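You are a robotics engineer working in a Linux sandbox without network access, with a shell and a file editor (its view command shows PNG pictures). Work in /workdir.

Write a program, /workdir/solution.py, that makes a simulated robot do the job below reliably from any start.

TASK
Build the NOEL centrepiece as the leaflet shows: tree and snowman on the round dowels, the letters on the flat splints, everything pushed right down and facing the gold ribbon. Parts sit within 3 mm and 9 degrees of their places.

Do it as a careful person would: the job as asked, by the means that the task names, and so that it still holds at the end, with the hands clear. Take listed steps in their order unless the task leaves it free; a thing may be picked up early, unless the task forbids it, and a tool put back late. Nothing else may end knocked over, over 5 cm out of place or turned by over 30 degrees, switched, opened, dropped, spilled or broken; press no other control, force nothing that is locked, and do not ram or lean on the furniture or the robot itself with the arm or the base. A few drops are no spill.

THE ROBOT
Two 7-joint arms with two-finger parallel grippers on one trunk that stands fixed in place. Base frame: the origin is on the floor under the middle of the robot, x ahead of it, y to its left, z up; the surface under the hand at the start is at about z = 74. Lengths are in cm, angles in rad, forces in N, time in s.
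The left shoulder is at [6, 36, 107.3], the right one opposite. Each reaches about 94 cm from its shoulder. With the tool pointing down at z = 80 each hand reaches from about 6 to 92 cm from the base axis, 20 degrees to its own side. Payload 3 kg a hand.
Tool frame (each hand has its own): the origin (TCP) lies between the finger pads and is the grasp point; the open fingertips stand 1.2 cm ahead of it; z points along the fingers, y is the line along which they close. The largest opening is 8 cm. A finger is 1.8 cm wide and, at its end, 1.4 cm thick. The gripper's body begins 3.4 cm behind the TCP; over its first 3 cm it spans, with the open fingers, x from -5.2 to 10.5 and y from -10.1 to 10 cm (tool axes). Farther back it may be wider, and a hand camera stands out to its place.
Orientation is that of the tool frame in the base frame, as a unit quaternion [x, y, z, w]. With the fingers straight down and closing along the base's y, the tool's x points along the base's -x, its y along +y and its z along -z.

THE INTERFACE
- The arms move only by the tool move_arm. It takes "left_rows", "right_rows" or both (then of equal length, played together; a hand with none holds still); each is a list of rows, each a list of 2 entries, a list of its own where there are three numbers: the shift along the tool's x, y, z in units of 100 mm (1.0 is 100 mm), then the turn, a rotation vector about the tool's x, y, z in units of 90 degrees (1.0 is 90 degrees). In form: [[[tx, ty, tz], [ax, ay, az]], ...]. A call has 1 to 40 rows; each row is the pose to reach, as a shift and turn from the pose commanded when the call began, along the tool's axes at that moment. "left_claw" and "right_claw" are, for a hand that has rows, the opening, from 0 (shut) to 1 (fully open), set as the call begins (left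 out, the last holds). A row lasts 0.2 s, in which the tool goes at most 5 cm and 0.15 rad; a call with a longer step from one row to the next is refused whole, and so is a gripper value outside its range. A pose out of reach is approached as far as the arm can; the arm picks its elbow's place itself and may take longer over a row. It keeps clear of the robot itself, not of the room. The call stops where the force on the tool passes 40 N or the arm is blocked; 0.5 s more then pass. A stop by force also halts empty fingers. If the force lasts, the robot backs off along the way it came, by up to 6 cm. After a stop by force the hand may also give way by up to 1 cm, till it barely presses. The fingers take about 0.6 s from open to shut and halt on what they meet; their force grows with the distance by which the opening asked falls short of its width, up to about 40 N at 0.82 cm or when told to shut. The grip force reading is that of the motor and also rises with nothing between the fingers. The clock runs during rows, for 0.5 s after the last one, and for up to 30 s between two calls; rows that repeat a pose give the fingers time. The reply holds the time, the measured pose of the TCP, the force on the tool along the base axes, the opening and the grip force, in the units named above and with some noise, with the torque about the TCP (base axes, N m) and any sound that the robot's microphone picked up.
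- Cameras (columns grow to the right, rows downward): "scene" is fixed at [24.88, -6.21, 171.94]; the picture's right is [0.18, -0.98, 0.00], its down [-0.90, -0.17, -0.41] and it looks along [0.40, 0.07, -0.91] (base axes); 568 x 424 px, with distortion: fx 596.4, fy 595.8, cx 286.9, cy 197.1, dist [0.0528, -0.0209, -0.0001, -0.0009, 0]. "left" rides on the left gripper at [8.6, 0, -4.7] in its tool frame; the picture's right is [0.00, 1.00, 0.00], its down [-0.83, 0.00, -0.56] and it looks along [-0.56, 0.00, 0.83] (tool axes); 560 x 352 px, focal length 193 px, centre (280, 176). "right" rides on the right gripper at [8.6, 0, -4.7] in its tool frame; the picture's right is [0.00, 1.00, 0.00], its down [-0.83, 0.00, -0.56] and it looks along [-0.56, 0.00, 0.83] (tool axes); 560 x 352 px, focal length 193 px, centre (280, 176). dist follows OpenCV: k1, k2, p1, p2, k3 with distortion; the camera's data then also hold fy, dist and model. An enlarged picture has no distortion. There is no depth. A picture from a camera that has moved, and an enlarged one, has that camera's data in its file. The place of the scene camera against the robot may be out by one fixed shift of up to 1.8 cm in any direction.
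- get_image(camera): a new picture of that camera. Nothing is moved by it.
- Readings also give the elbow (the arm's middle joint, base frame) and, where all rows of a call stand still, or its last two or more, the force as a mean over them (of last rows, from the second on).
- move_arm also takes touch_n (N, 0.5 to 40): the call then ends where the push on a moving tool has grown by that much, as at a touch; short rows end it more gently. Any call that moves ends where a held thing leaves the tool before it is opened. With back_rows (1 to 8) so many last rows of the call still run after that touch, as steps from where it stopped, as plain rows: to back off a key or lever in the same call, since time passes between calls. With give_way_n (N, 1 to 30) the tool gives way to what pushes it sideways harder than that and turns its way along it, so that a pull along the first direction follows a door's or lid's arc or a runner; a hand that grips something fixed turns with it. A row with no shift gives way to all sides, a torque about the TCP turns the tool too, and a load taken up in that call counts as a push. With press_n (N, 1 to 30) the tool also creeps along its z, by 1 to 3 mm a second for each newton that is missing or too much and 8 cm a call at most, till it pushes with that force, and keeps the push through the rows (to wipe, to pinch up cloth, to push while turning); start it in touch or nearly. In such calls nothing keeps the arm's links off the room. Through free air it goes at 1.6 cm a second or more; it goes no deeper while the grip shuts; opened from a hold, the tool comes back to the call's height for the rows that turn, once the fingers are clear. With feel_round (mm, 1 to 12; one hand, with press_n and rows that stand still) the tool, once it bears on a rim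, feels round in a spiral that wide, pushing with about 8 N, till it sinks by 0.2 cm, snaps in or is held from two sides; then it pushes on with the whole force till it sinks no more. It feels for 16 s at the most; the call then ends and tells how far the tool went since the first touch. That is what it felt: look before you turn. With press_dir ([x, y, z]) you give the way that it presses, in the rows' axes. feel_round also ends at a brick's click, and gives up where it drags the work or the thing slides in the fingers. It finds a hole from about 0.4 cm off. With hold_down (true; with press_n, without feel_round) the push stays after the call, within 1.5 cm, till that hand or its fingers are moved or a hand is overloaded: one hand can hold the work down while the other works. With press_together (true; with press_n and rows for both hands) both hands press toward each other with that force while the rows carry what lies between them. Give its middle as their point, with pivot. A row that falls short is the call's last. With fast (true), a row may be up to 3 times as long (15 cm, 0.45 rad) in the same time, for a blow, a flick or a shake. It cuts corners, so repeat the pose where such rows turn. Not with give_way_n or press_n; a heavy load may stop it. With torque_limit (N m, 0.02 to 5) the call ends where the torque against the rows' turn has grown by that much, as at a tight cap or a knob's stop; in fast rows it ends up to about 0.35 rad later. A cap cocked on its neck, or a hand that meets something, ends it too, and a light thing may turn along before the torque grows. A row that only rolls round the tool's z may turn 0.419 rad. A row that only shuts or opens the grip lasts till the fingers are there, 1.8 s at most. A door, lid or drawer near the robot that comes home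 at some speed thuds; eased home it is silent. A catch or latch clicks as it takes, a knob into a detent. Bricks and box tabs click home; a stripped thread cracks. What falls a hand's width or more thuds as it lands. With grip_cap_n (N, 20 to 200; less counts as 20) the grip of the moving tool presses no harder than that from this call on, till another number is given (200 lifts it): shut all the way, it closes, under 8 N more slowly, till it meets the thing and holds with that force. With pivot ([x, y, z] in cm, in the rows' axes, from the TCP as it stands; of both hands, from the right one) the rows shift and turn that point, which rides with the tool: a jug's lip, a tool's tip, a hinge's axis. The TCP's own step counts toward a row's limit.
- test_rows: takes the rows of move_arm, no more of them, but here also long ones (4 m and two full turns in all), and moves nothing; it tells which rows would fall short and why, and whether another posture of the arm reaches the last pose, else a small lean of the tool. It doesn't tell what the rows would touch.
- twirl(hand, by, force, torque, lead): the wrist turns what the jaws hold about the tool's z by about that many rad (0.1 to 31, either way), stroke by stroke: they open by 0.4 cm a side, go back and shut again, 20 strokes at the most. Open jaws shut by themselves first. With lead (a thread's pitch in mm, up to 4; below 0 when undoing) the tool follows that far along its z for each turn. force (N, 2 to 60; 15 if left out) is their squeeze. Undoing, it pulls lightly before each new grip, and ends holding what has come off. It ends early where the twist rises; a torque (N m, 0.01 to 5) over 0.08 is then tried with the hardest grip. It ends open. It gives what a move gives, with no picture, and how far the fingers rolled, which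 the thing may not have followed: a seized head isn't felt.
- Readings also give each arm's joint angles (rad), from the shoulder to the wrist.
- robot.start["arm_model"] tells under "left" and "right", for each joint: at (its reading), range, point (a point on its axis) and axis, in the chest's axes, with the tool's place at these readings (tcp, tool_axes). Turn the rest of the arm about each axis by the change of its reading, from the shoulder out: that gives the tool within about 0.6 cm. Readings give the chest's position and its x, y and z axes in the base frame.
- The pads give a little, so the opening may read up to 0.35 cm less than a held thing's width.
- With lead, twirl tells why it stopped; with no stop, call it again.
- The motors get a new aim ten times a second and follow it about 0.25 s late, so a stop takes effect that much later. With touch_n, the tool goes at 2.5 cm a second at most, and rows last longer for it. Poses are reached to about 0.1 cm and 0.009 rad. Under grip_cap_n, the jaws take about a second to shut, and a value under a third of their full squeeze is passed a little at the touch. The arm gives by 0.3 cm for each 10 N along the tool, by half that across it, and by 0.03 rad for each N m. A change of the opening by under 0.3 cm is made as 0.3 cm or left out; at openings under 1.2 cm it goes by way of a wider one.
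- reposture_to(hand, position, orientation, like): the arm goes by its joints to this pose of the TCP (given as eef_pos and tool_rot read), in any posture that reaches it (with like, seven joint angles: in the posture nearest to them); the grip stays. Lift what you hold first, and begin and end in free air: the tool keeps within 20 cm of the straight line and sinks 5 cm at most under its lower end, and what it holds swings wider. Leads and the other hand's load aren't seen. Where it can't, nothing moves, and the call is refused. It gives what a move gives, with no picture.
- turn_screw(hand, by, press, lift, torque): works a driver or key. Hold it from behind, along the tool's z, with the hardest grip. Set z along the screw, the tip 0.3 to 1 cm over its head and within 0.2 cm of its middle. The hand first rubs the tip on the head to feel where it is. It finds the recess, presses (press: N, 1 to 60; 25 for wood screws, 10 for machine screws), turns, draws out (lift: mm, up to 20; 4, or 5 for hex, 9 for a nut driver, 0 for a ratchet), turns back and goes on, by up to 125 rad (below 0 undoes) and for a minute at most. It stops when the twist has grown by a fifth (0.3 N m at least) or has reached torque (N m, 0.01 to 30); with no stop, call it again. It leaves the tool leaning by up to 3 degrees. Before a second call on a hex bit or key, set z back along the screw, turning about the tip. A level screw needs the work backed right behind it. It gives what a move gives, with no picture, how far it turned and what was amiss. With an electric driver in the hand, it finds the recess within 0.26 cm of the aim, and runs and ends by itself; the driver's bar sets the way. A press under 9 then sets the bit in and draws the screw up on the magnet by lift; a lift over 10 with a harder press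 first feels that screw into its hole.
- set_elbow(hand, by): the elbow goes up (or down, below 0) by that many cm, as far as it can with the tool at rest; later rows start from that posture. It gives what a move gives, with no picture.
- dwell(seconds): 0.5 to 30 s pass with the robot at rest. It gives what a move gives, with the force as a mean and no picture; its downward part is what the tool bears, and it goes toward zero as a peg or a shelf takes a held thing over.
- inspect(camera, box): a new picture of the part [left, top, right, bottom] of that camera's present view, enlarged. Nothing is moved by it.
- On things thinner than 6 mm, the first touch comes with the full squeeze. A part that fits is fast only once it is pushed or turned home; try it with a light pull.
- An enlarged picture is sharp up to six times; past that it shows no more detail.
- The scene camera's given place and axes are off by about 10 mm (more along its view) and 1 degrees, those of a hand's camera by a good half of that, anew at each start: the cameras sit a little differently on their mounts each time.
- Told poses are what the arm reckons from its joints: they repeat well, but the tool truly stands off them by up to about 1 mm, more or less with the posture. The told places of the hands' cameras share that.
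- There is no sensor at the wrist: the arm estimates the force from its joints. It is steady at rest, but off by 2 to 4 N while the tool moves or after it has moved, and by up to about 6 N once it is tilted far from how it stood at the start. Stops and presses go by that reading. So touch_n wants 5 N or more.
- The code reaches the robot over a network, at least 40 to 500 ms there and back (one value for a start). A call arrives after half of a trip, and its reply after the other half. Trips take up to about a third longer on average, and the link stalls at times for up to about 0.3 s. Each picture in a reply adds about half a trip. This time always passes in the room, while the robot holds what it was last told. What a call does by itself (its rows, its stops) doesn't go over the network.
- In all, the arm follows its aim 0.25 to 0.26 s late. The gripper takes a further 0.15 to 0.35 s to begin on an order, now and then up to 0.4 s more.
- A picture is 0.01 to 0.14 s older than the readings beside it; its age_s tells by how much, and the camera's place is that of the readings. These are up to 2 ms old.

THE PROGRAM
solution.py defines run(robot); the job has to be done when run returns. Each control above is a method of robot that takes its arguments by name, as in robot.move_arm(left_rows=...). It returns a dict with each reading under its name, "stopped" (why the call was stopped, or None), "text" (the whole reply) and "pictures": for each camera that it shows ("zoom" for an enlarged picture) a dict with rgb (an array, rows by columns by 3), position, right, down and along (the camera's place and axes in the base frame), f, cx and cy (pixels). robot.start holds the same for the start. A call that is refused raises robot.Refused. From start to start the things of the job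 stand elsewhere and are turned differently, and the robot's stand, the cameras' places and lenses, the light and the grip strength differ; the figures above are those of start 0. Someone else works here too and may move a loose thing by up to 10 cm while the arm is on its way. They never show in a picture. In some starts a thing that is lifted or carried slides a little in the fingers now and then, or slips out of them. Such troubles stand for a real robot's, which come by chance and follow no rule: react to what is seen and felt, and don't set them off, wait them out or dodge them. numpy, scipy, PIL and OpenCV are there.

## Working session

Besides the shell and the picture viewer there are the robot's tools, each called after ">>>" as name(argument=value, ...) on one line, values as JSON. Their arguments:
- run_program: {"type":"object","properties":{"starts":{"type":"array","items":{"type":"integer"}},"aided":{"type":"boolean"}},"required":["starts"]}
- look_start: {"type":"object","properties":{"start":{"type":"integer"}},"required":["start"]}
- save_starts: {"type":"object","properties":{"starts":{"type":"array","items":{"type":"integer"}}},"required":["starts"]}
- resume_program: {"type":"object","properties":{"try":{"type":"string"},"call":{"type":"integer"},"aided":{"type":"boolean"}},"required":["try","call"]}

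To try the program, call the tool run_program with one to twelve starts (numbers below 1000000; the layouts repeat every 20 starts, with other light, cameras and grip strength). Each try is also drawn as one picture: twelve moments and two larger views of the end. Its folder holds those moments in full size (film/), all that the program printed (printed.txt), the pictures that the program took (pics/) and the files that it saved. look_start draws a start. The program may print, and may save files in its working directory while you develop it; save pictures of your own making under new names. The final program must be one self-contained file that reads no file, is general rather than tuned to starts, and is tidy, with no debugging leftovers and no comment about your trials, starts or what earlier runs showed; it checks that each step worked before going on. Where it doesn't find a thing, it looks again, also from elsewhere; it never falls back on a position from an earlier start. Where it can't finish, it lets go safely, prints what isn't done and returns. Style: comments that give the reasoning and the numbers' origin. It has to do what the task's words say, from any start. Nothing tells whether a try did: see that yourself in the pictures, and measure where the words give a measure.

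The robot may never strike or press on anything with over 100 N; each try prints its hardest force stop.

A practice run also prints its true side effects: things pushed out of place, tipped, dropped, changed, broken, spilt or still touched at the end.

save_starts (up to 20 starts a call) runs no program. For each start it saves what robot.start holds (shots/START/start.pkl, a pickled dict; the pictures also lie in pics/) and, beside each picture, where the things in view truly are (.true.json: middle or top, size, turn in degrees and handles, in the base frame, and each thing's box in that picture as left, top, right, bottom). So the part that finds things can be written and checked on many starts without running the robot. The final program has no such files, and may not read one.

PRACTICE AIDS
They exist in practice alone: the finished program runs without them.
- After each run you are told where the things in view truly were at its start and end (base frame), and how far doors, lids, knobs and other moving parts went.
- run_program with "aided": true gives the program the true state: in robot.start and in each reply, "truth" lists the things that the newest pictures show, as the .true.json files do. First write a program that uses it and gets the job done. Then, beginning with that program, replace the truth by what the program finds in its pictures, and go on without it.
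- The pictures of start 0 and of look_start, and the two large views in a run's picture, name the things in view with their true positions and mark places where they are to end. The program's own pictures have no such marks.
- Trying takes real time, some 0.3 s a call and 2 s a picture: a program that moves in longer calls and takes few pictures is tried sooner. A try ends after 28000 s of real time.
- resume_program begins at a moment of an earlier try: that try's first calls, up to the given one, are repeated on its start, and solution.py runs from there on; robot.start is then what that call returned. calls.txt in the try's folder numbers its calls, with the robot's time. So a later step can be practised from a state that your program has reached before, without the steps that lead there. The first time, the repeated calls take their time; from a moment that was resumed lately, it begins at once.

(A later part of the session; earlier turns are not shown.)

>>> run_program(starts=[0,2,4,7,10,11,15,19], aided=true)

```text
start 0: the program ran to its end; ended at 92 s after 60 calls; force stops 0; side effects: none; picture: runs/012_start0/film.png
truly, at the start (base frame, cm): round bamboo dowel middle [74.1, 23.9, 80.4], turned -90.0 degrees; round bamboo dowel middle [74.3, 20.1, 80.4], turned -90.0 degrees; flat bamboo splint middle [54.3, 26.8, 76.5], turned -90.0 degrees; flat bamboo splint middle [54.3, 24.2, 76.5], turned -90.0 degrees; flat bamboo splint middle [54.3, 21.6, 76.5], turned -90.0 degrees; flat bamboo splint middle [54.3, 19.0, 76.5], turned -90.0 degrees; largest green tree tier middle [65.8, 14.0, 75.9], turned -90.0 degrees; large green tree tier middle [48.1, 20.3, 75.7], turned 165.0 degrees; small green tree tier middle [68.3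, 23.6, 75.9], turned 31.0 degrees; smallest green tree tier middle [60.3, 19.5, 75.9], turned -107.0 degrees; gold tree star middle [74.2, 12.0, 77.1], turned -90.0 degrees; snowman body middle [74.2, -21.5, 77.1], turned -90.0 degrees; snowman head middle [67.8, -34.7, 76.6], turned 95.0 degrees; black snowman hat middle [63.3, -42.0, 75.9], turned 147.0 degrees; red letter n middle [60.4, -30.0, 78.0], turned 110.0 degrees; red letter o middle [56.3, -25.4, 78.0], turned -90.0 degrees
truly, at the end (base frame, cm): round bamboo dowel middle [74.1, 23.9, 80.4], turned -90.0 degrees; round bamboo dowel middle [74.3, 20.1, 80.4], turned -90.0 degrees; flat bamboo splint middle [54.3, 26.8, 76.5], turned -90.0 degrees; flat bamboo splint middle [54.3, 24.2, 76.5], turned -90.0 degrees; flat bamboo splint middle [54.3, 21.6, 76.5], turned -90.0 degrees; flat bamboo splint middle [54.3, 19.0, 76.5], turned -90.0 degrees; largest green tree tier middle [65.8, 14.0, 75.9], turned -90.0 degrees; large green tree tier middle [48.1, 20.3, 75.7], turned 165.0 degrees; small green tree tier middle [68.3, 23.6, 75.9], turned 31.0 degrees; smallest green tree tier middle [60.3, 19.5, 75.9], turned -107.0 degrees; gold tree star middle [74.2, 12.0, 77.1], turned -90.0 degrees; snowman body middle [74.2, -21.5, 77.1], turned -90.0 degrees; snowman head middle [67.8, -34.7, 76.6], turned 95.0 degrees; black snowman hat middle [63.3, -42.0, 75.9], turned 147.0 degrees; red letter n middle [60.4, -30.0, 78.0], turned 110.0 degrees; red letter o middle [56.3, -25.4, 78.0], turned -90.0 degrees
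None None guess [59.859 -5.161 77.7  ] -0.06981317007977318
left [6, 5, 6, 5, 6, 6] [60.929 -4.925 77.615] [0.005 0.    0.005] miss 0.027 [ 0.433  0.193 -0.132]
right [6, 5, 6, 5, 6, 6] [60.761 -4.932 77.652] [ 0.002 -0.003  0.004] miss 0.025 [-0.214  0.042  0.008]

start 2: the program ran to its end; ended at 89 s after 60 calls; force stops 0; side effects: none; picture: runs/012_start2/film.png
truly, at the start (base frame, cm): round bamboo dowel middle [59.1, 18.9, 80.4], turned -90.0 degrees; round bamboo dowel middle [59.1, 15.0, 80.4], turned -90.0 degrees; largest green tree tier middle [50.8, 9.0, 75.9], turned -90.0 degrees; large green tree tier middle [50.8, 17.0, 75.9], turned -90.0 degrees; small green tree tier middle [34.0, 22.7, 75.9], turned -115.0 degrees; smallest green tree tier middle [42.8, 8.8, 75.9], turned -90.0 degrees; gold tree star middle [59.2, 7.0, 77.1], turned -90.0 degrees; snowman body middle [57.5, -28.0, 77.1], turned -166.0 degrees; snowman head middle [44.6, -39.7, 76.6], turned -12.0 degrees; black snowman hat middle [61.9, -39.1, 75.9], turned 73.0 degrees; red letter n middle [52.6, -44.1, 78.0], turned 139.0 degrees; red letter o middle [43.1, -33.2, 78.0], turned -147.0 degrees; red letter e middle [35.9, -44.2, 78.0], turned -106.0 degrees; red letter l middle [53.8, -34.3, 78.0], turned -16.0 degrees; white foam plinth middle [45.8, -10.0, 76.3], turned -90.0 degrees; centrepiece leaflet middle [78.0, -2.0, 87.3], turned -86.0 degrees
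truly, at the end (base frame, cm): round bamboo dowel middle [59.1, 18.9, 80.4], turned -90.0 degrees; round bamboo dowel middle [59.1, 15.0, 80.4], turned -90.0 degrees; flat bamboo splint middle [39.3, 19.2, 76.5], turned -90.0 degrees; flat bamboo splint middle [39.3, 16.6, 76.5], turned -90.0 degrees; largest green tree tier middle [50.8, 9.0, 75.9], turned -90.0 degrees; large green tree tier middle [50.8, 17.0, 75.9], turned -90.0 degrees; small green tree tier middle [34.0, 22.7, 75.9], turned -115.0 degrees; smallest green tree tier middle [42.8, 8.8, 75.9], turned -90.0 degrees; gold tree star middle [59.2, 7.0, 77.1], turned -90.0 degrees; snowman body middle [57.5, -28.0, 77.1], turned -166.0 degrees; snowman head middle [44.6, -39.7, 76.6], turned -12.0 degrees; black snowman hat middle [61.9, -39.1, 75.9], turned 73.0 degrees; red letter n middle [52.6, -44.1, 78.0], turned 139.0 degrees; red letter o middle [43.1, -33.2, 78.0], turned -147.0 degrees; red letter e middle [35.9, -44.2, 78.0], turned -106.0 degrees; red letter l middle [53.8, -34.3, 78.0], turned -16.0 degrees
None None guess [ 46.6 -10.2  77.7] 0.0
left [6, 5, 6, 5, 6, 6] [ 45.942 -10.047  77.624] [0.    0.001 0.001] miss 0.025 [ 0.796 -0.707 -0.161]
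right [6, 5, 6, 5, 6, 6] [ 45.823 -10.181  77.638] [-0.001 -0.003  0.002] miss 0.024 [-0.142 -0.316  0.562]

start 4: the program ran to its end; ended at 92 s after 60 calls; force stops 0; side effects: none; picture: runs/012_start4/film.png
truly, at the start (base frame, cm): round bamboo dowel middle [59.1, 18.9, 80.4], turned -90.0 degrees; round bamboo dowel middle [59.1, 15.0, 80.4], turned -90.0 degrees; flat bamboo splint middle [39.3, 21.8, 76.5], turned -90.0 degrees; flat bamboo splint middle [39.3, 19.2, 76.5], turned -90.0 degrees; largest green tree tier middle [50.8, 9.0, 75.9], turned -90.0 degrees; large green tree tier middle [34.9, 27.8, 75.9], turned 79.0 degrees; small green tree tier middle [33.3, -0.6, 75.7], turned -169.0 degrees; smallest green tree tier middle [42.8, 8.8, 75.9], turned -90.0 degrees; gold tree star middle [62.3, 13.7, 77.1], turned 97.0 degrees; snowman body middle [68.3, -35.5, 76.2], turned -165.0 degrees; snowman head middle [54.7, -34.7, 76.6], turned -124.0 degrees; black snowman hat middle [60.2, -46.2, 75.9], turned 101.0 degrees; red letter n middle [49.2, -43.6, 78.0], turned 164.0 degrees; red letter o middle [43.5, -29.1, 78.0], turned -63.0 degrees; red letter e middle [35.9, -46.1, 78.0], turned 28.0 degrees; red letter l middle [50.8, -27.9, 78.0], turned 93.0 degrees
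truly, at the end (base frame, cm): round bamboo dowel middle [59.1, 18.9, 80.4], turned -90.0 degrees; round bamboo dowel middle [59.1, 15.0, 80.4], turned -90.0 degrees; flat bamboo splint middle [39.3, 21.8, 76.5], turned -90.0 degrees; flat bamboo splint middle [39.3, 19.2, 76.5], turned -90.0 degrees; largest green tree tier middle [50.8, 9.0, 75.9], turned -90.0 degrees; large green tree tier middle [34.9, 27.8, 75.9], turned 79.0 degrees; small green tree tier middle [33.3, -0.6, 75.7], turned -169.0 degrees; smallest green tree tier middle [42.8, 8.8, 75.9], turned -90.0 degrees; gold tree star middle [62.3, 13.7, 77.1], turned 97.0 degrees; snowman body middle [68.3, -35.5, 76.2], turned -165.0 degrees; snowman head middle [54.7, -34.7, 76.6], turned -124.0 degrees; black snowman hat middle [60.2, -46.2, 75.9], turned 101.0 degrees; red letter n middle [49.2, -43.6, 78.0], turned 164.0 degrees; red letter o middle [43.5, -29.1, 78.0], turned -63.0 degrees; red letter e middle [35.9, -46.1, 78.0], turned 28.0 degrees; red letter l middle [50.8, -27.9, 78.0], turned 93.0 degrees
None None guess [ 46.6 -10.6  77.7] 0.0
left [6, 5, 6, 5, 6, 6] [45.902 -9.976 77.612] [0.003 0.002 0.002] miss 0.029 [ 0.465 -0.702  1.088]
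right [6, 5, 6, 5, 6, 6] [ 45.905 -10.061  77.687] [-0.    -0.001  0.001] miss 0.026 [ 0.183 -0.3    0.535]

start 7: the program ran to its end; ended at 91 s after 60 calls; force stops 0; side effects: none; picture: runs/012_start7/film.png
truly, at the start (base frame, cm): round bamboo dowel middle [54.1, 23.9, 80.4], turned -90.0 degrees; round bamboo dowel middle [54.1, 20.0, 80.4], turned -90.0 degrees; largest green tree tier middle [45.8, 14.0, 75.9], turned -90.0 degrees; large green tree tier middle [41.7, 25.4, 75.9], turned 173.0 degrees; small green tree tier middle [32.7, 34.2, 75.5], turned -129.0 degrees; smallest green tree tier middle [37.6, 16.3, 75.9], turned 170.0 degrees; gold tree star middle [54.2, 12.0, 77.1], turned -90.0 degrees; snowman body middle [66.1, -31.5, 76.2], turned -68.0 degrees; snowman head middle [53.7, -29.5, 76.6], turned -90.0 degrees; black snowman hat middle [35.1, -33.6, 75.9], turned -22.0 degrees; red letter n middle [47.4, -38.6, 78.0], turned 26.0 degrees; red letter o middle [36.3, -25.3, 78.0], turned -90.0 degrees; red letter e middle [38.4, -40.9, 78.0], turned 159.0 degrees; red letter l middle [46.0, -26.7, 78.0], turned 88.0 degrees; white foam plinth middle [40.8, -5.0, 76.3], turned -90.0 degrees; centrepiece work board middle [43.8, -5.0, 75.6], turned -90.0 degrees
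truly, at the end (base frame, cm): round bamboo dowel middle [54.1, 23.9, 80.4], turned -90.0 degrees; round bamboo dowel middle [54.1, 20.0, 80.4], turned -90.0 degrees; flat bamboo splint middle [34.3, 26.8, 76.5], turned -90.0 degrees; flat bamboo splint middle [34.3, 21.6, 76.5], turned -90.0 degrees; largest green tree tier middle [45.8, 14.0, 75.9], turned -90.0 degrees; large green tree tier middle [41.7, 25.4, 75.9], turned 173.0 degrees; small green tree tier middle [32.7, 34.2, 75.5], turned -129.0 degrees; smallest green tree tier middle [37.6, 16.3, 75.9], turned 170.0 degrees; gold tree star middle [54.2, 12.0, 77.1], turned -90.0 degrees; snowman body middle [66.1, -31.5, 76.2], turned -68.0 degrees; snowman head middle [53.7, -29.5, 76.6], turned -90.0 degrees; black snowman hat middle [35.1, -33.6, 75.9], turned -22.0 degrees; red letter n middle [47.4, -38.6, 78.0], turned 26.0 degrees; red letter o middle [36.3, -25.3, 78.0], turned -90.0 degrees; red letter e middle [38.4, -40.9, 78.0], turned 159.0 degrees; red letter l middle [46.0, -26.7, 78.0], turned 88.0 degrees
None None guess [39.88  -4.165 77.7  ] -0.06981317007977318
left [6, 5, 6, 5, 6, 6] [40.862 -5.014 77.567] [0.003 0.001 0.003] miss 0.031 [-0.257  0.858  0.358]
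right [6, 5, 6, 5, 6, 6] [40.962 -5.089 77.688] [ 0.002 -0.001 -0.001] miss 0.024 [ 0.761 -0.18   1.698]

start 10: the program ran to its end; ended at 85 s after 60 calls; force stops 0; side effects: none; picture: runs/012_start10/film.png
truly, at the start (base frame, cm): round bamboo dowel middle [64.1, 33.9, 80.4], turned -90.0 degrees; round bamboo dowel middle [64.3, 30.1, 80.4], turned -90.0 degrees; flat bamboo splint middle [44.3, 36.8, 76.5], turned -90.0 degrees; flat bamboo splint middle [44.3, 34.2, 76.5], turned -90.0 degrees; flat bamboo splint middle [44.3, 31.6, 76.5], turned -90.0 degrees; flat bamboo splint middle [44.3, 29.0, 76.5], turned -90.0 degrees; largest green tree tier middle [55.8, 24.0, 75.9], turned -90.0 degrees; large green tree tier middle [40.2, 31.9, 75.9], turned 99.0 degrees; small green tree tier middle [41.0, 10.5, 75.9], turned -95.0 degrees; smallest green tree tier middle [48.7, 28.8, 75.9], turned -75.0 degrees; gold tree star middle [71.2, 27.4, 76.2], turned 59.0 degrees; snowman body middle [75.4, -25.0, 76.2], turned 8.0 degrees; snowman head middle [63.6, -19.5, 76.6], turned -90.0 degrees; black snowman hat middle [61.3, -27.9, 75.9], turned 154.0 degrees; red letter n middle [53.3, -24.5, 78.0], turned 94.0 degrees; red letter o middle [46.3, -15.4, 78.0], turned -90.0 degrees
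truly, at the end (base frame, cm): round bamboo dowel middle [64.1, 33.9, 80.4], turned -90.0 degrees; round bamboo dowel middle [64.3, 30.1, 80.4], turned -90.0 degrees; flat bamboo splint middle [44.3, 36.8, 76.5], turned -90.0 degrees; flat bamboo splint middle [44.3, 34.2, 76.5], turned -90.0 degrees; flat bamboo splint middle [44.3, 29.0, 76.5], turned -90.0 degrees; largest green tree tier middle [55.8, 24.0, 75.9], turned -90.0 degrees; large green tree tier middle [40.2, 31.9, 75.9], turned 99.0 degrees; small green tree tier middle [41.0, 10.5, 75.9], turned -95.0 degrees; smallest green tree tier middle [48.7, 28.8, 75.9], turned -75.0 degrees; gold tree star middle [71.2, 27.4, 76.2], turned 59.0 degrees; snowman body middle [75.4, -25.0, 76.2], turned 8.0 degrees; snowman head middle [63.6, -19.5, 76.6], turned -90.0 degrees; black snowman hat middle [61.3, -27.9, 75.9], turned 154.0 degrees; red letter n middle [53.3, -24.5, 78.0], turned 94.0 degrees; red letter o middle [46.3, -15.4, 78.0], turned -90.0 degrees; red letter e middle [44.7, -22.7, 78.0], turned 147.0 degrees
None None guess [49.8  5.4 77.7] 0.0
left [6, 5, 6, 5, 6, 6] [50.847  4.972 77.551] [ 0.004 -0.001  0.   ] miss 0.027 [-0.588  0.258  0.261]
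right [6, 5, 6, 5, 6, 6] [50.918  5.06  77.704] [ 0.001 -0.003  0.003] miss 0.024 [-0.316 -0.05  -0.532]

start 11: the program ran to its end; ended at 98 s after 60 calls; force stops 0; side effects: none; picture: runs/012_start11/film.png
truly, at the start (base frame, cm): round bamboo dowel middle [59.1, 28.9, 80.4], turned -90.0 degrees; round bamboo dowel middle [59.3, 25.1, 80.4], turned -90.0 degrees; flat bamboo splint middle [39.3, 24.0, 76.5], turned -90.0 degrees; largest green tree tier middle [50.8, 19.0, 75.9], turned -90.0 degrees; large green tree tier middle [34.9, 16.2, 75.9], turned 63.0 degrees; small green tree tier middle [62.8, 33.5, 75.9], turned -44.0 degrees; smallest green tree tier middle [47.0, 24.6, 75.9], turned 89.0 degrees; gold tree star middle [59.2, 17.0, 77.1], turned -90.0 degrees; snowman body middle [57.9, -12.0, 77.1], turned 65.0 degrees; snowman head middle [59.4, -25.1, 76.6], turned -146.0 degrees; black snowman hat middle [60.7, -31.1, 75.9], turned -90.0 degrees; red letter n middle [49.8, -29.4, 78.0], turned -90.0 degrees; red letter o middle [45.2, -21.0, 78.0], turned -26.0 degrees; red letter e middle [45.7, -29.1, 78.0], turned -98.0 degrees; red letter l middle [52.6, -21.7, 78.0], turned 15.0 degrees; centrepiece leaflet middle [76.7, -7.1, 87.3], turned -95.0 degrees
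truly, at the end (base frame, cm): round bamboo dowel middle [59.1, 28.9, 80.4], turned -90.0 degrees; round bamboo dowel middle [59.3, 25.1, 80.4], turned -90.0 degrees; flat bamboo splint middle [39.3, 29.2, 76.5], turned -90.0 degrees; flat bamboo splint middle [39.3, 24.0, 76.5], turned -90.0 degrees; largest green tree tier middle [50.8, 19.0, 75.9], turned -90.0 degrees; large green tree tier middle [34.9, 16.2, 75.9], turned 63.0 degrees; small green tree tier middle [62.8, 33.5, 75.9], turned -44.0 degrees; smallest green tree tier middle [47.0, 24.6, 75.9], turned 89.0 degrees; gold tree star middle [59.2, 17.0, 77.1], turned -90.0 degrees; snowman body middle [57.9, -12.0, 77.1], turned 65.0 degrees; snowman head middle [59.4, -25.1, 76.6], turned -146.0 degrees; black snowman hat middle [60.7, -31.1, 75.9], turned -90.0 degrees; red letter n middle [49.8, -29.4, 78.0], turned -90.0 degrees; red letter o middle [45.2, -21.0, 78.0], turned -26.0 degrees; red letter e middle [45.7, -29.1, 78.0], turned -98.0 degrees; red letter l middle [52.6, -21.7, 78.0], turned 15.0 degrees
None None guess [45.4 -1.4 77.7] 0.0
left [6, 5, 6, 5, 6, 6] [45.941 -0.021 77.609] [ 0.002 -0.001  0.002] miss 0.027 [-0.052 -0.103  0.133]
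right [6, 4, 6, 5, 6, 6] [45.911 -0.146 77.661] [-0.    -0.     0.001] miss 0.020 [0.321 0.847 0.106]

start 15: the program ran to its end; ended at 84 s after 60 calls; force stops 0; side effects: none; picture: runs/012_start15/film.png
truly, at the start (base frame, cm): round bamboo dowel middle [59.1, 23.9, 80.4], turned -90.0 degrees; round bamboo dowel middle [59.3, 20.1, 80.4], turned -90.0 degrees; largest green tree tier middle [53.2, 18.2, 75.9], turned -155.0 degrees; large green tree tier middle [36.2, 32.6, 75.9], turned -103.0 degrees; small green tree tier middle [58.2, 31.9, 75.9], turned 52.0 degrees; smallest green tree tier middle [42.8, 18.8, 75.9], turned -93.0 degrees; gold tree star middle [59.2, 12.0, 77.1], turned -90.0 degrees; snowman body middle [57.1, -20.9, 77.1], turned 24.0 degrees; snowman head middle [51.7, -41.4, 76.6], turned 33.0 degrees; black snowman hat middle [64.6, -36.3, 75.7], turned 57.0 degrees; red letter n middle [49.8, -34.4, 78.0], turned -90.0 degrees; red letter o middle [44.0, -29.3, 78.0], turned -67.0 degrees; red letter e middle [40.7, -39.1, 78.0], turned -94.0 degrees; red letter l middle [49.8, -25.2, 78.0], turned -90.0 degrees; white foam plinth middle [45.8, -5.0, 76.3], turned -90.0 degrees; centrepiece work board middle [48.8, -5.0, 75.6], turned -90.0 degrees
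truly, at the end (base frame, cm): round bamboo dowel middle [59.1, 23.9, 80.4], turned -90.0 degrees; round bamboo dowel middle [59.3, 20.1, 80.4], turned -90.0 degrees; flat bamboo splint middle [39.3, 26.8, 76.5], turned -90.0 degrees; flat bamboo splint middle [39.3, 21.6, 76.5], turned -90.0 degrees; flat bamboo splint middle [39.3, 19.0, 76.5], turned -90.0 degrees; largest green tree tier middle [53.2, 18.2, 75.9], turned -155.0 degrees; large green tree tier middle [36.2, 32.6, 75.9], turned -103.0 degrees; small green tree tier middle [58.2, 31.9, 75.9], turned 52.0 degrees; smallest green tree tier middle [42.8, 18.8, 75.9], turned -93.0 degrees; gold tree star middle [59.2, 12.0, 77.1], turned -90.0 degrees; snowman body middle [57.1, -20.9, 77.1], turned 24.0 degrees; snowman head middle [51.7, -41.4, 76.6], turned 33.0 degrees; black snowman hat middle [64.6, -36.3, 75.7], turned 57.0 degrees; red letter n middle [49.8, -34.4, 78.0], turned -90.0 degrees; red letter o middle [44.0, -29.3, 78.0], turned -67.0 degrees; red letter e middle [40.7, -39.1, 78.0], turned -94.0 degrees
None None guess [46.2 -4.2 77.7] 0.0
left [6, 5, 6, 5, 6, 6] [45.884 -4.912 77.572] [ 0.003 -0.     0.004] miss 0.028 [ 0.007  0.073 -0.536]
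right [6, 5, 6, 5, 6, 6] [45.958 -4.929 77.692] [ 0.001 -0.     0.003] miss 0.027 [-0.012 -0.023  0.191]

start 19: the program ran to its end; ended at 86 s after 60 calls; force stops 0; side effects: none; picture: runs/012_start19/film.png
truly, at the start (base frame, cm): round bamboo dowel middle [54.1, 28.9, 80.4], turned -90.0 degrees; round bamboo dowel middle [54.3, 25.1, 80.4], turned -90.0 degrees; flat bamboo splint middle [34.3, 31.8, 76.5], turned -90.0 degrees; flat bamboo splint middle [34.3, 29.2, 76.5], turned -90.0 degrees; flat bamboo splint middle [34.3, 26.6, 76.5], turned -90.0 degrees; flat bamboo splint middle [34.3, 24.0, 76.5], turned -90.0 degrees; largest green tree tier middle [45.8, 19.0, 75.9], turned -90.0 degrees; large green tree tier middle [39.4, 34.0, 75.9], turned 70.0 degrees; small green tree tier middle [27.8, 28.3, 75.6], turned 137.0 degrees; smallest green tree tier middle [37.7, 21.4, 75.9], turned -124.0 degrees; gold tree star middle [54.2, 17.0, 77.1], turned -90.0 degrees; snowman body middle [52.2, -11.5, 77.1], turned 28.0 degrees; snowman head middle [59.0, -34.8, 76.6], turned 33.0 degrees; black snowman hat middle [31.6, -30.2, 75.9], turned 177.0 degrees; red letter n middle [41.2, -31.1, 78.0], turned -134.0 degrees; red letter o middle [36.1, -23.3, 78.0], turned 174.0 degrees
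truly, at the end (base frame, cm): round bamboo dowel middle [54.1, 28.9, 80.4], turned -90.0 degrees; round bamboo dowel middle [54.3, 25.1, 80.4], turned -90.0 degrees; flat bamboo splint middle [34.3, 31.8, 76.5], turned -90.0 degrees; flat bamboo splint middle [34.3, 29.2, 76.5], turned -90.0 degrees; flat bamboo splint middle [34.3, 26.6, 76.5], turned -90.0 degrees; flat bamboo splint middle [34.3, 24.0, 76.5], turned -90.0 degrees; largest green tree tier middle [45.8, 19.0, 75.9], turned -90.0 degrees; large green tree tier middle [39.4, 34.0, 75.9], turned 70.0 degrees; small green tree tier middle [27.8, 28.3, 75.6], turned 137.0 degrees; smallest green tree tier middle [37.7, 21.4, 75.9], turned -124.0 degrees; gold tree star middle [54.2, 17.0, 77.1], turned -90.0 degrees; snowman body middle [52.2, -11.5, 77.1], turned 28.0 degrees; snowman head middle [59.0, -34.8, 76.6], turned 33.0 degrees; black snowman hat middle [31.6, -30.2, 75.9], turned 177.0 degrees; red letter n middle [41.2, -31.1, 78.0], turned -134.0 degrees; red letter o middle [36.1, -23.3, 78.0], turned 174.0 degrees
None None guess [40.957 -0.23  77.7  ] -0.06981317007977318
left [6, 5, 6, 5, 6, 6] [40.902 -0.058 77.675] [0.003 0.    0.005] miss 0.027 [ 0.34   0.238 -1.261]
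right [6, 5, 6, 5, 6, 6] [40.939  0.066 77.662] [-0.002 -0.001  0.002] miss 0.026 [ 0.175 -0.12   0.704]
```

```bash
cd /workdir; ls; ls dev dev/src; cat dev/build.sh; cat dev/src/*.py; cat dev/hook_survey.py
```

```text
__pycache__
dev
pics
runs
shots
solution.py
start0
dev:
base0.py
base1.py
build.sh
cal0.py
hook_survey.py
mont.py
src

dev/src:
a_head.py
c_view.py
c_xplinth.py
d_arm.py
#!/bin/bash
# build.sh [hook.py ...]: concatenates the sources (and dev hooks) into solution.py
cd /workdir/dev
python3 - "$@" <<'PY'
import sys,glob
parts=[open(f).read().strip('\n') for f in sorted(glob.glob('src/*.py'))+sys.argv[1:]]
open('/workdir/solution.py','w').write('\n\n\n'.join(parts)+'\n')
PY
python3 -m py_compile /workdir/solution.py
"""Builds the NOEL centrepiece in the leaflet's order."""
import itertools

import cv2
import numpy as np
from scipy import ndimage
from scipy.optimize import least_squares
from scipy.spatial import ConvexHull
from scipy.spatial.transform import Rotation

# ---------------------------------------------------------------- geometry
# Lengths are in cm. A pose is a 4 x 4 matrix.

EX, EY, EZ = np.eye(3)


def unit(v):
    return np.asarray(v, float) / max(np.linalg.norm(v), 1e-12)


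def turn(rotvec):
    return Rotation.from_rotvec(np.asarray(rotvec, float)).as_matrix()


def rotvec_of(matrix):
    return Rotation.from_matrix(matrix[:3, :3]).as_rotvec()


def pose(place=(0, 0, 0), axes=None):
    result = np.eye(4)
    result[:3, 3] = place
    if axes is not None:
        result[:3, :3] = axes
    return result


def inverse(p):
    return pose(-p[:3, :3].T @ p[:3, 3], p[:3, :3].T)


def apply(p, points):
    return np.asarray(points, float) @ p[:3, :3].T + p[:3, 3]


def shifted(p, shift):
    return pose(p[:3, 3] + np.asarray(shift, float), p[:3, :3])


def wrap(angle):
    return (angle + np.pi) % (2 * np.pi) - np.pi


def swing(a, b):
    """The shortest turn, as a rotation vector, that takes direction a to direction b."""
    axis = np.cross(a, b)
    if np.linalg.norm(axis) < 1e-9:
        axis = np.cross(a, EX if abs(a[0]) < 0.9 else EY) * 1e-9
    return unit(axis) * np.arctan2(np.linalg.norm(axis), np.dot(a, b))


def tilt_of(p):
    """How far a part's own z leans from upright."""
    return np.arccos(np.clip(p[2, 2], -1, 1))


def yaw_of(p):
    """A part's turn about the vertical, once its lean is taken out."""
    upright = turn(swing(p[:3, 2], EZ)) @ p[:3, :3]
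    return np.arctan2(upright[1, 0], upright[0, 0])


def gap(a, b):
    """The distance and the angle between two poses."""
    return np.linalg.norm(a[:3, 3] - b[:3, 3]), np.linalg.norm(rotvec_of(a[:3, :3] @ b[:3, :3].T))
# ---------------------------------------------------------------- pictures


class View:
    """A hand camera's picture with the camera's pose."""

    def __init__(self, data, arm):
        told = pose(data["position"], np.array([data["right"], data["down"], data["along"]]).T)
        self.tool = told @ inverse(MOUNT)
        self.camera = self.tool @ arm.mount
        self.f, self.middle = data["f"], np.array([data["cx"], data["cy"]])
        self.rgb = data["rgb"]
        self.height, self.width = self.rgb.shape[:2]
        self.opening, self.gains = arm.width, arm.gains

    def project(self, points):
        seen = (np.asarray(points) - self.camera[:3, 3]) @ self.camera[:3, :3]
        return self.f * seen[..., :2] / np.maximum(seen[..., 2:], 0.5) + self.middle

    def scale(self, point):
        """Pixels per cm at a point."""
        return self.f / max((point - self.camera[:3, 3]) @ self.camera[:3, 2], 0.5)

    def inside(self, pixels, border=1):
        return ((pixels >= border) & (pixels <= (self.width - 1 - border, self.height - 1 - border))).all(-1)


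def sample(image, pixels):
    """Bilinear lookup of an array of pixel places."""
    flat = np.asarray(pixels, np.float32).reshape(-1, 2)
    padded = np.pad(flat, ((0, -len(flat) % 1024), (0, 0))).reshape(-1, 1024, 2)
    values = cv2.remap(image, padded, None, cv2.INTER_LINEAR, borderMode=cv2.BORDER_REPLICATE)
    return values.reshape(-1, *image.shape[2:])[:len(flat)].reshape(*pixels.shape[:-1], *image.shape[2:])
# ---------------------------------------------------------------- the plinth and the cameras' mounts

# The plinth's frame lies in the middle of its top, x away from the gold ribbon, y to the left.
PLINTH_SIZE = (12.4, 25.6, 2.8)
PLINTH_TOP = 77.7  # a first guess: the table's 74, the board's 0.9 and the plinth's 2.8
HOLES = np.array([[2.5, 7.2, 0], [2.5, -7.2, 0], [-3.7, 10.7, 0], [-3.7, 2.63, 0], [-3.7, -3.4, 0], [-3.7, -9.05, 0]])
BORES = HOLES - (0, 0, 0.12)  # a hole turns dark under its chamfer


def guess_plinth(views):
    """The bright rectangle of the plinth's size that has darker ground on all four sides."""
    cell, best = 0.4, (0, None)
    steps = np.arange(-45, 45, cell)
    grid = np.stack([*np.meshgrid(steps, steps, indexing="ij"), np.zeros((len(steps),) * 2)], -1)
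    nx, ny, band = round(PLINTH_SIZE[0] / cell), round(PLINTH_SIZE[1] / cell), 4
    logs = [np.log(v.rgb.min(2).astype(np.float32) + 10) for v in views]
    for yaw in np.radians(np.arange(-88, 90, 4)):
        frame = pose((52, 0, PLINTH_TOP), turn(EZ * yaw))
        score = 0
        for view, image in zip(views, logs):
            pixels = view.project(apply(frame, grid))
            flat = sample(image, pixels)
            across, along = cv2.blur(flat, (ny - band, band)), cv2.blur(flat, (band, nx - band))
            # The strips outside lie 4 cm out, past the plinth's own white flanks.
            sides = [np.roll(strips, s * (n // 2 - band), axis) - np.roll(strips, s * (n // 2 + 2 * band), axis)
                     for strips, n, axis in ((across, nx, 0), (along, ny, 1)) for s in (1, -1)]
            even = np.sqrt(np.maximum(cv2.blur(flat ** 2, (ny - band, nx - band))
                                      - cv2.blur(flat, (ny - band, nx - band)) ** 2, 0))
            score = score + np.maximum(np.min(sides, 0) + 0.5 * np.mean(sides, 0) - 3 * even, 0) * view.inside(pixels)
        i, j = np.unravel_index(np.argmax(score), score.shape)
        if score[i, j] > best[0]:
            best = score[i, j], pose(apply(frame, grid[i, j]), frame[:3, :3])
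    return best[1]


def dark_spots(view, plinth):
    """The middles of the small dark spots on bright ground."""
    grey = view.rgb.astype(np.float32).mean(2)
    scale = view.scale(plinth[:3, 3])
    size = int(1.3 * scale) | 1
    ground = cv2.morphologyEx(cv2.GaussianBlur(grey, (0, 0), 1), cv2.MORPH_CLOSE, np.ones((size, size), np.uint8))
    ratio = grey / np.maximum(ground, 1)
    labels, _ = ndimage.label(ratio < 0.62)
    weight = np.clip((0.72 - ratio) / 0.2, 0, 1)
    spots = []
    for index, box in enumerate(ndimage.find_objects(labels), 1):
        wide = tuple(slice(max(s.start - 2, 0), s.stop + 2) for s in box)
        spot = labels[wide] == index
        if 0.04 < spot.sum() / scale ** 2 < 1.2:
            row, column = ndimage.center_of_mass(weight[wide] * ndimage.binary_dilation(spot, iterations=2))
            spots.append((column + wide[1].start, row + wide[0].start))
    return np.array(spots).reshape(-1, 2)


def match_holes(view, plinth):
    """The pixels of the plinth's holes (NaN where none is seen) and how well they fit: the dark
    spots that match the pattern best when it is slid by up to 4 cm, turned and scaled a little."""
    spots, scale = dark_spots(view, plinth) @ (1, 1j), view.scale(plinth[:3, 3])
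    expected = view.project(apply(plinth, BORES)) @ (1, 1j)
    near = [spots[abs(spots - e) < 4 * scale] for e in expected]
    best = 3.0, np.full(len(BORES), complex(np.nan, np.nan))
    for i, j in itertools.combinations(range(len(BORES)), 2):
        for a, b in itertools.product(near[i], near[j]):
            factor = (b - a) / (expected[j] - expected[i])
            if abs(factor - 1) < 0.2:
                distance = abs((a + factor * (expected - expected[i]))[:, None] - spots) / scale
                fit = np.clip(1 - (distance.min(1) / 0.8) ** 2, 0, 1)
                if fit.sum() > best[0]:
                    best = fit.sum(), np.where(fit > 0, spots[distance.argmin(1)], complex(np.nan, np.nan))
    return np.c_[best[1].real, best[1].imag], best[0]


def calibrate(views, pixels, plinth):
    """The camera's true mount and the plinth's pose that best explain the holes in all views.
    Returns them with the typical miss in cm."""
    def unpack(x):
        return MOUNT @ pose(x[:3], turn(x[3:6])), pose(plinth[:3, 3] + x[6:9], turn(x[9:]) @ plinth[:3, :3])

    def misses(x):
        mount, frame = unpack(x)
        found = []
        for view, seen in zip(views, pixels):
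            view.camera = view.tool @ mount
            found.append((view.project(apply(frame, BORES)) - seen) / view.scale(frame[:3, 3]))
        found = np.concatenate(found).ravel()
        return found[np.isfinite(found)]

    def residuals(x):
        # Spreads: 0.2 mm for a hole; the mount's stated error of 6 mm and 0.6 degrees; a level top.
        frame = unpack(x)[1]
        return np.r_[misses(x) / 0.02, x[:3] / (0.5, 0.5, 1.0), x[3:6] / 0.012, frame[:2, 2] / 0.003]

    x = least_squares(residuals, np.zeros(12), x_scale=[1, 1, 1, 0.05, 0.05, 0.05] * 2).x
    x = least_squares(residuals, x, loss="soft_l1", x_scale=[1, 1, 1, 0.05, 0.05, 0.05] * 2).x
    return (*unpack(x), np.percentile(np.abs(misses(x)), 75))
# ---------------------------------------------------------------- the arms

DOWN = np.diag([-1.0, 1.0, -1.0])  # fingers straight down, closing along the base's y
# A hand camera in its tool frame, from the robot's data. Columns: right, down, along.
MOUNT = pose((8.58, 0, -4.63), np.array([[0, 1, 0], [-0.8268, 0, -0.5625], [-0.5625, 0, 0.8268]]).T)
CAMERA_F, CAMERA_SIZE = 193.4, (560, 352)
FULL_OPENING = 8.0


def tool_pose(place, yaw=0.0, lean=(0, 0, 0)):
    """The tool pointing down, turned by yaw about the vertical, then leaned by a rotation vector."""
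    return pose(place, turn(lean) @ turn(EZ * yaw) @ DOWN)


def yaw_and_lean(tool):
    lean = swing(-EZ, tool[:3, 2])
    flat = turn(-lean) @ tool[:3, :3] @ DOWN
    return np.arctan2(flat[1, 0], flat[0, 0]), lean


class Arm:
    """One arm with its camera. Rows are relative to the commanded pose, which no reading
    gives, so that pose is tracked here."""

    def __init__(self, robot, name, others):
        self.robot, self.name, self.others = robot, name, others
        self.side = 1 if name == "left" else -1
        self.shoulder = np.array([6.0, 36.0 * self.side, 107.3])
        self.mount = MOUNT  # the true one, once calibrated
        self.gains = np.ones(3)
        self.read(robot.start)
        self.aim = self.measured

    def read(self, reply):
        name = self.name
        self.measured = pose(reply[name + "_eef_pos"], Rotation.from_quat(reply[name + "_tool_rot"]).as_matrix())
        self.force = np.array(reply[name + "_contact_force"])
        self.width = reply[name + "_gripper_width"]
        self.squeeze = reply[name + "_grasp_force"]
        self.joints = np.array(reply[name + "_joint angles"])

    def wrist_yaw(self, tool):
        """The tool's yaw, unwrapped to what the last joint can reach, and the margin to that
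        joint's stops. The joint reads about the yaw less the bearing from the shoulder, and
        runs from -3.65 to 2.08 rad (mirrored in the two arms)."""
        away = tool[:3, 3] - self.shoulder
        middle = np.arctan2(away[1], away[0]) - self.side * 0.785
        off = wrap(yaw_and_lean(tool)[0] - middle)
        return middle + off, 2.86 - abs(off)

    def between(self, a, b, step=4.0, turn_step=0.13):
        """Poses from a (left out) to b, turning the way round that the wrist allows."""
        yaw_a, yaw_b = self.wrist_yaw(a)[0], self.wrist_yaw(b)[0]
        lean_a, lean_b = yaw_and_lean(a)[1], yaw_and_lean(b)[1]
        angle = abs(yaw_b - yaw_a) + np.linalg.norm(lean_b - lean_a)
        count = int(np.ceil(max(gap(a, b)[0] / step, angle / turn_step, 1e-6)))
        return [tool_pose(a[:3, 3] + s * (b[:3, 3] - a[:3, 3]), yaw_a + s * (yaw_b - yaw_a),
                          lean_a + s * (lean_b - lean_a)) for s in np.arange(1, count + 1) / count]

    def rows(self, poses):
        back = inverse(self.aim)
        return [[list((back @ p)[:3, 3] / 10), list(rotvec_of(back @ p) / (np.pi / 2))] for p in poses]

    def play(self, poses, opening=None, pressing=False, **options):
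        """One call through the poses. Returns why it stopped, or None."""
        options[self.name + "_rows"] = self.rows(poses)
        if opening is not None:
            options[self.name + "_claw"] = float(np.clip(opening / FULL_OPENING, 0, 1))
        reply = self.reply = self.robot.move_arm(**options)
        why = reply["stopped"]
        for arm in self.others:
            arm.read(reply)
            if arm is not self and (why or gap(arm.aim, arm.measured)[0] > 0.4):
                arm.aim = arm.measured
        distance, angle = gap(poses[-1], self.measured)
        if why:
            self.aim = self.measured
        elif pressing:
            self.aim = poses[-1]
        elif distance > 0.4 or angle > 0.04:
            self.aim, why = self.measured, "fell short"
        else:
            # In free air the reading scatters 0.3 mm round the commanded pose: lean on it a little.
            self.aim = pose(0.8 * poses[-1][:3, 3] + 0.2 * self.measured[:3, 3],
                            turn(0.2 * rotvec_of(self.measured @ inverse(poses[-1]))) @ poses[-1][:3, :3])
        return why

    def move(self, *goals, step=4.0, settle=0, **options):
        """Moves along straight lines through the goals. Returns why it stopped, or None."""
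        poses = []
        for goal in goals:
            poses += self.between(poses[-1] if poses else self.aim, goal, step)
        poses += poses[-1:] * settle
        while poses:
            # A row's turn is a rotation vector from the call's first pose: keep it under half a turn.
            count = next((i for i, p in enumerate(poses[:40]) if gap(self.aim, p)[1] > 2.8), 40)
            why = self.play(poses[:count], **options)
            if why:
                return why
            poses = poses[count:]
        return None

    def camera(self, tool=None):
        return (self.measured if tool is None else tool) @ self.mount

    def picture(self, points=None):
        """A picture, enlarged to the given points if there are any."""
        if points is None:
            data = self.robot.get_image(camera=self.name)["pictures"][self.name]
        else:
            seen = apply(inverse(self.camera()), points)
            size = np.array(CAMERA_SIZE, float)
            pixels = np.clip(CAMERA_F * seen[:, :2] / np.maximum(seen[:, 2:], 1) + size / 2, 0, size)
            low, high = pixels.min(0), pixels.max(0)
            half = size / 2 * np.clip(((high - low) / size).max(), 1 / 6, 1)  # sharp up to six times
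            middle = np.clip((low + high) / 2, half, size - half)
            box = [int(round(v)) for v in (*(middle - half), *(middle + half))]
            data = self.robot.inspect(camera=self.name, box=box)["pictures"]["zoom"]
        return View(data, self)
import pickle
np.set_printoptions(precision=3,suppress=True,linewidth=200)
def viewpoint(target, distance, yaw, pitch=0.0):
    tool = tool_pose((0, 0, 0), yaw, turn(EZ * yaw) @ EY * pitch)
    sight = tool[:3, :3] @ MOUNT[:3, :3] @ unit((0, -0.25, 1))
    return shifted(tool, target - sight * distance - tool[:3, :3] @ MOUNT[:3, 3])
def run(robot):
    arms=[]
    arms+=[Arm(robot,'left',arms),Arm(robot,'right',arms)]
    L,R=arms
    D=dict(over=[],cal={},survey={},truth=[],told={})
    def pack(v): return dict(tool=v.tool,f=v.f,middle=v.middle,rgb=v.rgb,opening=v.opening)
    class Spy:
        def __getattr__(s,k):
            f=getattr(robot,k)
            def g(**kw):
                r=f(**kw)
                if 'truth' in r: D['truth']+=r['truth']
                return r
            return g
    for a in arms: a.robot=Spy()
    views=[]
    for a in arms:
        p=a.aim[:3,3]
        print(a.move(tool_pose((p[0],p[1],112)),tool_pose((36,24*a.side,112)),settle=1),end=' ')
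    for a in arms:
        views.append(a.picture()); D['over'].append(pack(views[-1]))
    plinth=guess_plinth(views)
    print('guess',plinth[:3,3],yaw_of(plinth))
    for a,b in ((L,R),(R,L)):
        b.move(tool_pose((36,44*b.side,112)))
        views=[];pix=[]; D['told'][a.name]=[]
        box=np.array([[x,y,0] for x in(-6.7,6.7) for y in (-13.3,13.3)])
        for x,yy,h,y,pt in [(-8,9,17,0,0),(0,5,17,1.2,0),(3,0,16,0,0.3),(3,-3,17,-1.3,0),(-1,-9,16,-0.2,0),(-7,0,16,0,-0.35)]:
            why=a.move(tool_pose(apply(plinth,(x,yy*a.side,h)),y*a.side,EY*pt),settle=2)
            if why: print(why,a.reply['text'][-300:])
            v=a.picture(apply(plinth,box)); views.append(v); pix.append(match_holes(v,plinth)[0])
            D['told'][a.name].append(inverse(a.measured)@v.tool)
        mount,pl,miss=calibrate(views,pix,plinth)
        print(a.name,[int(np.isfinite(p[:,0]).sum()) for p in pix],pl[:3,3],rotvec_of(pl),'miss %.3f'%miss,(inverse(MOUNT)@mount)[:3,3])
        D['cal'][a.name]=dict(views=[pack(v) for v in views],pix=pix,mount=mount,plinth=pl)
        a.mount=mount; S=D['survey'][a.name]=[]
        c=apply(pl,(4,27*a.side,-1.5))
        a.move(shifted(a.aim,(0,0,8)))
        for y in (1.55,0,-1.55,-3.0):
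            why=a.move(viewpoint(c,33,y*a.side),settle=1)
            if why: print(y,why,a.reply['text'][-300:])
            S.append(pack(a.picture()))
            S.append(pack(a.picture(c+np.array([[x,y,0] for x in (-15,15) for y in (-15,15)]))))
        a.move(tool_pose((36,44*a.side,112)))
    pickle.dump(D,open('survey.pkl','wb'))
```

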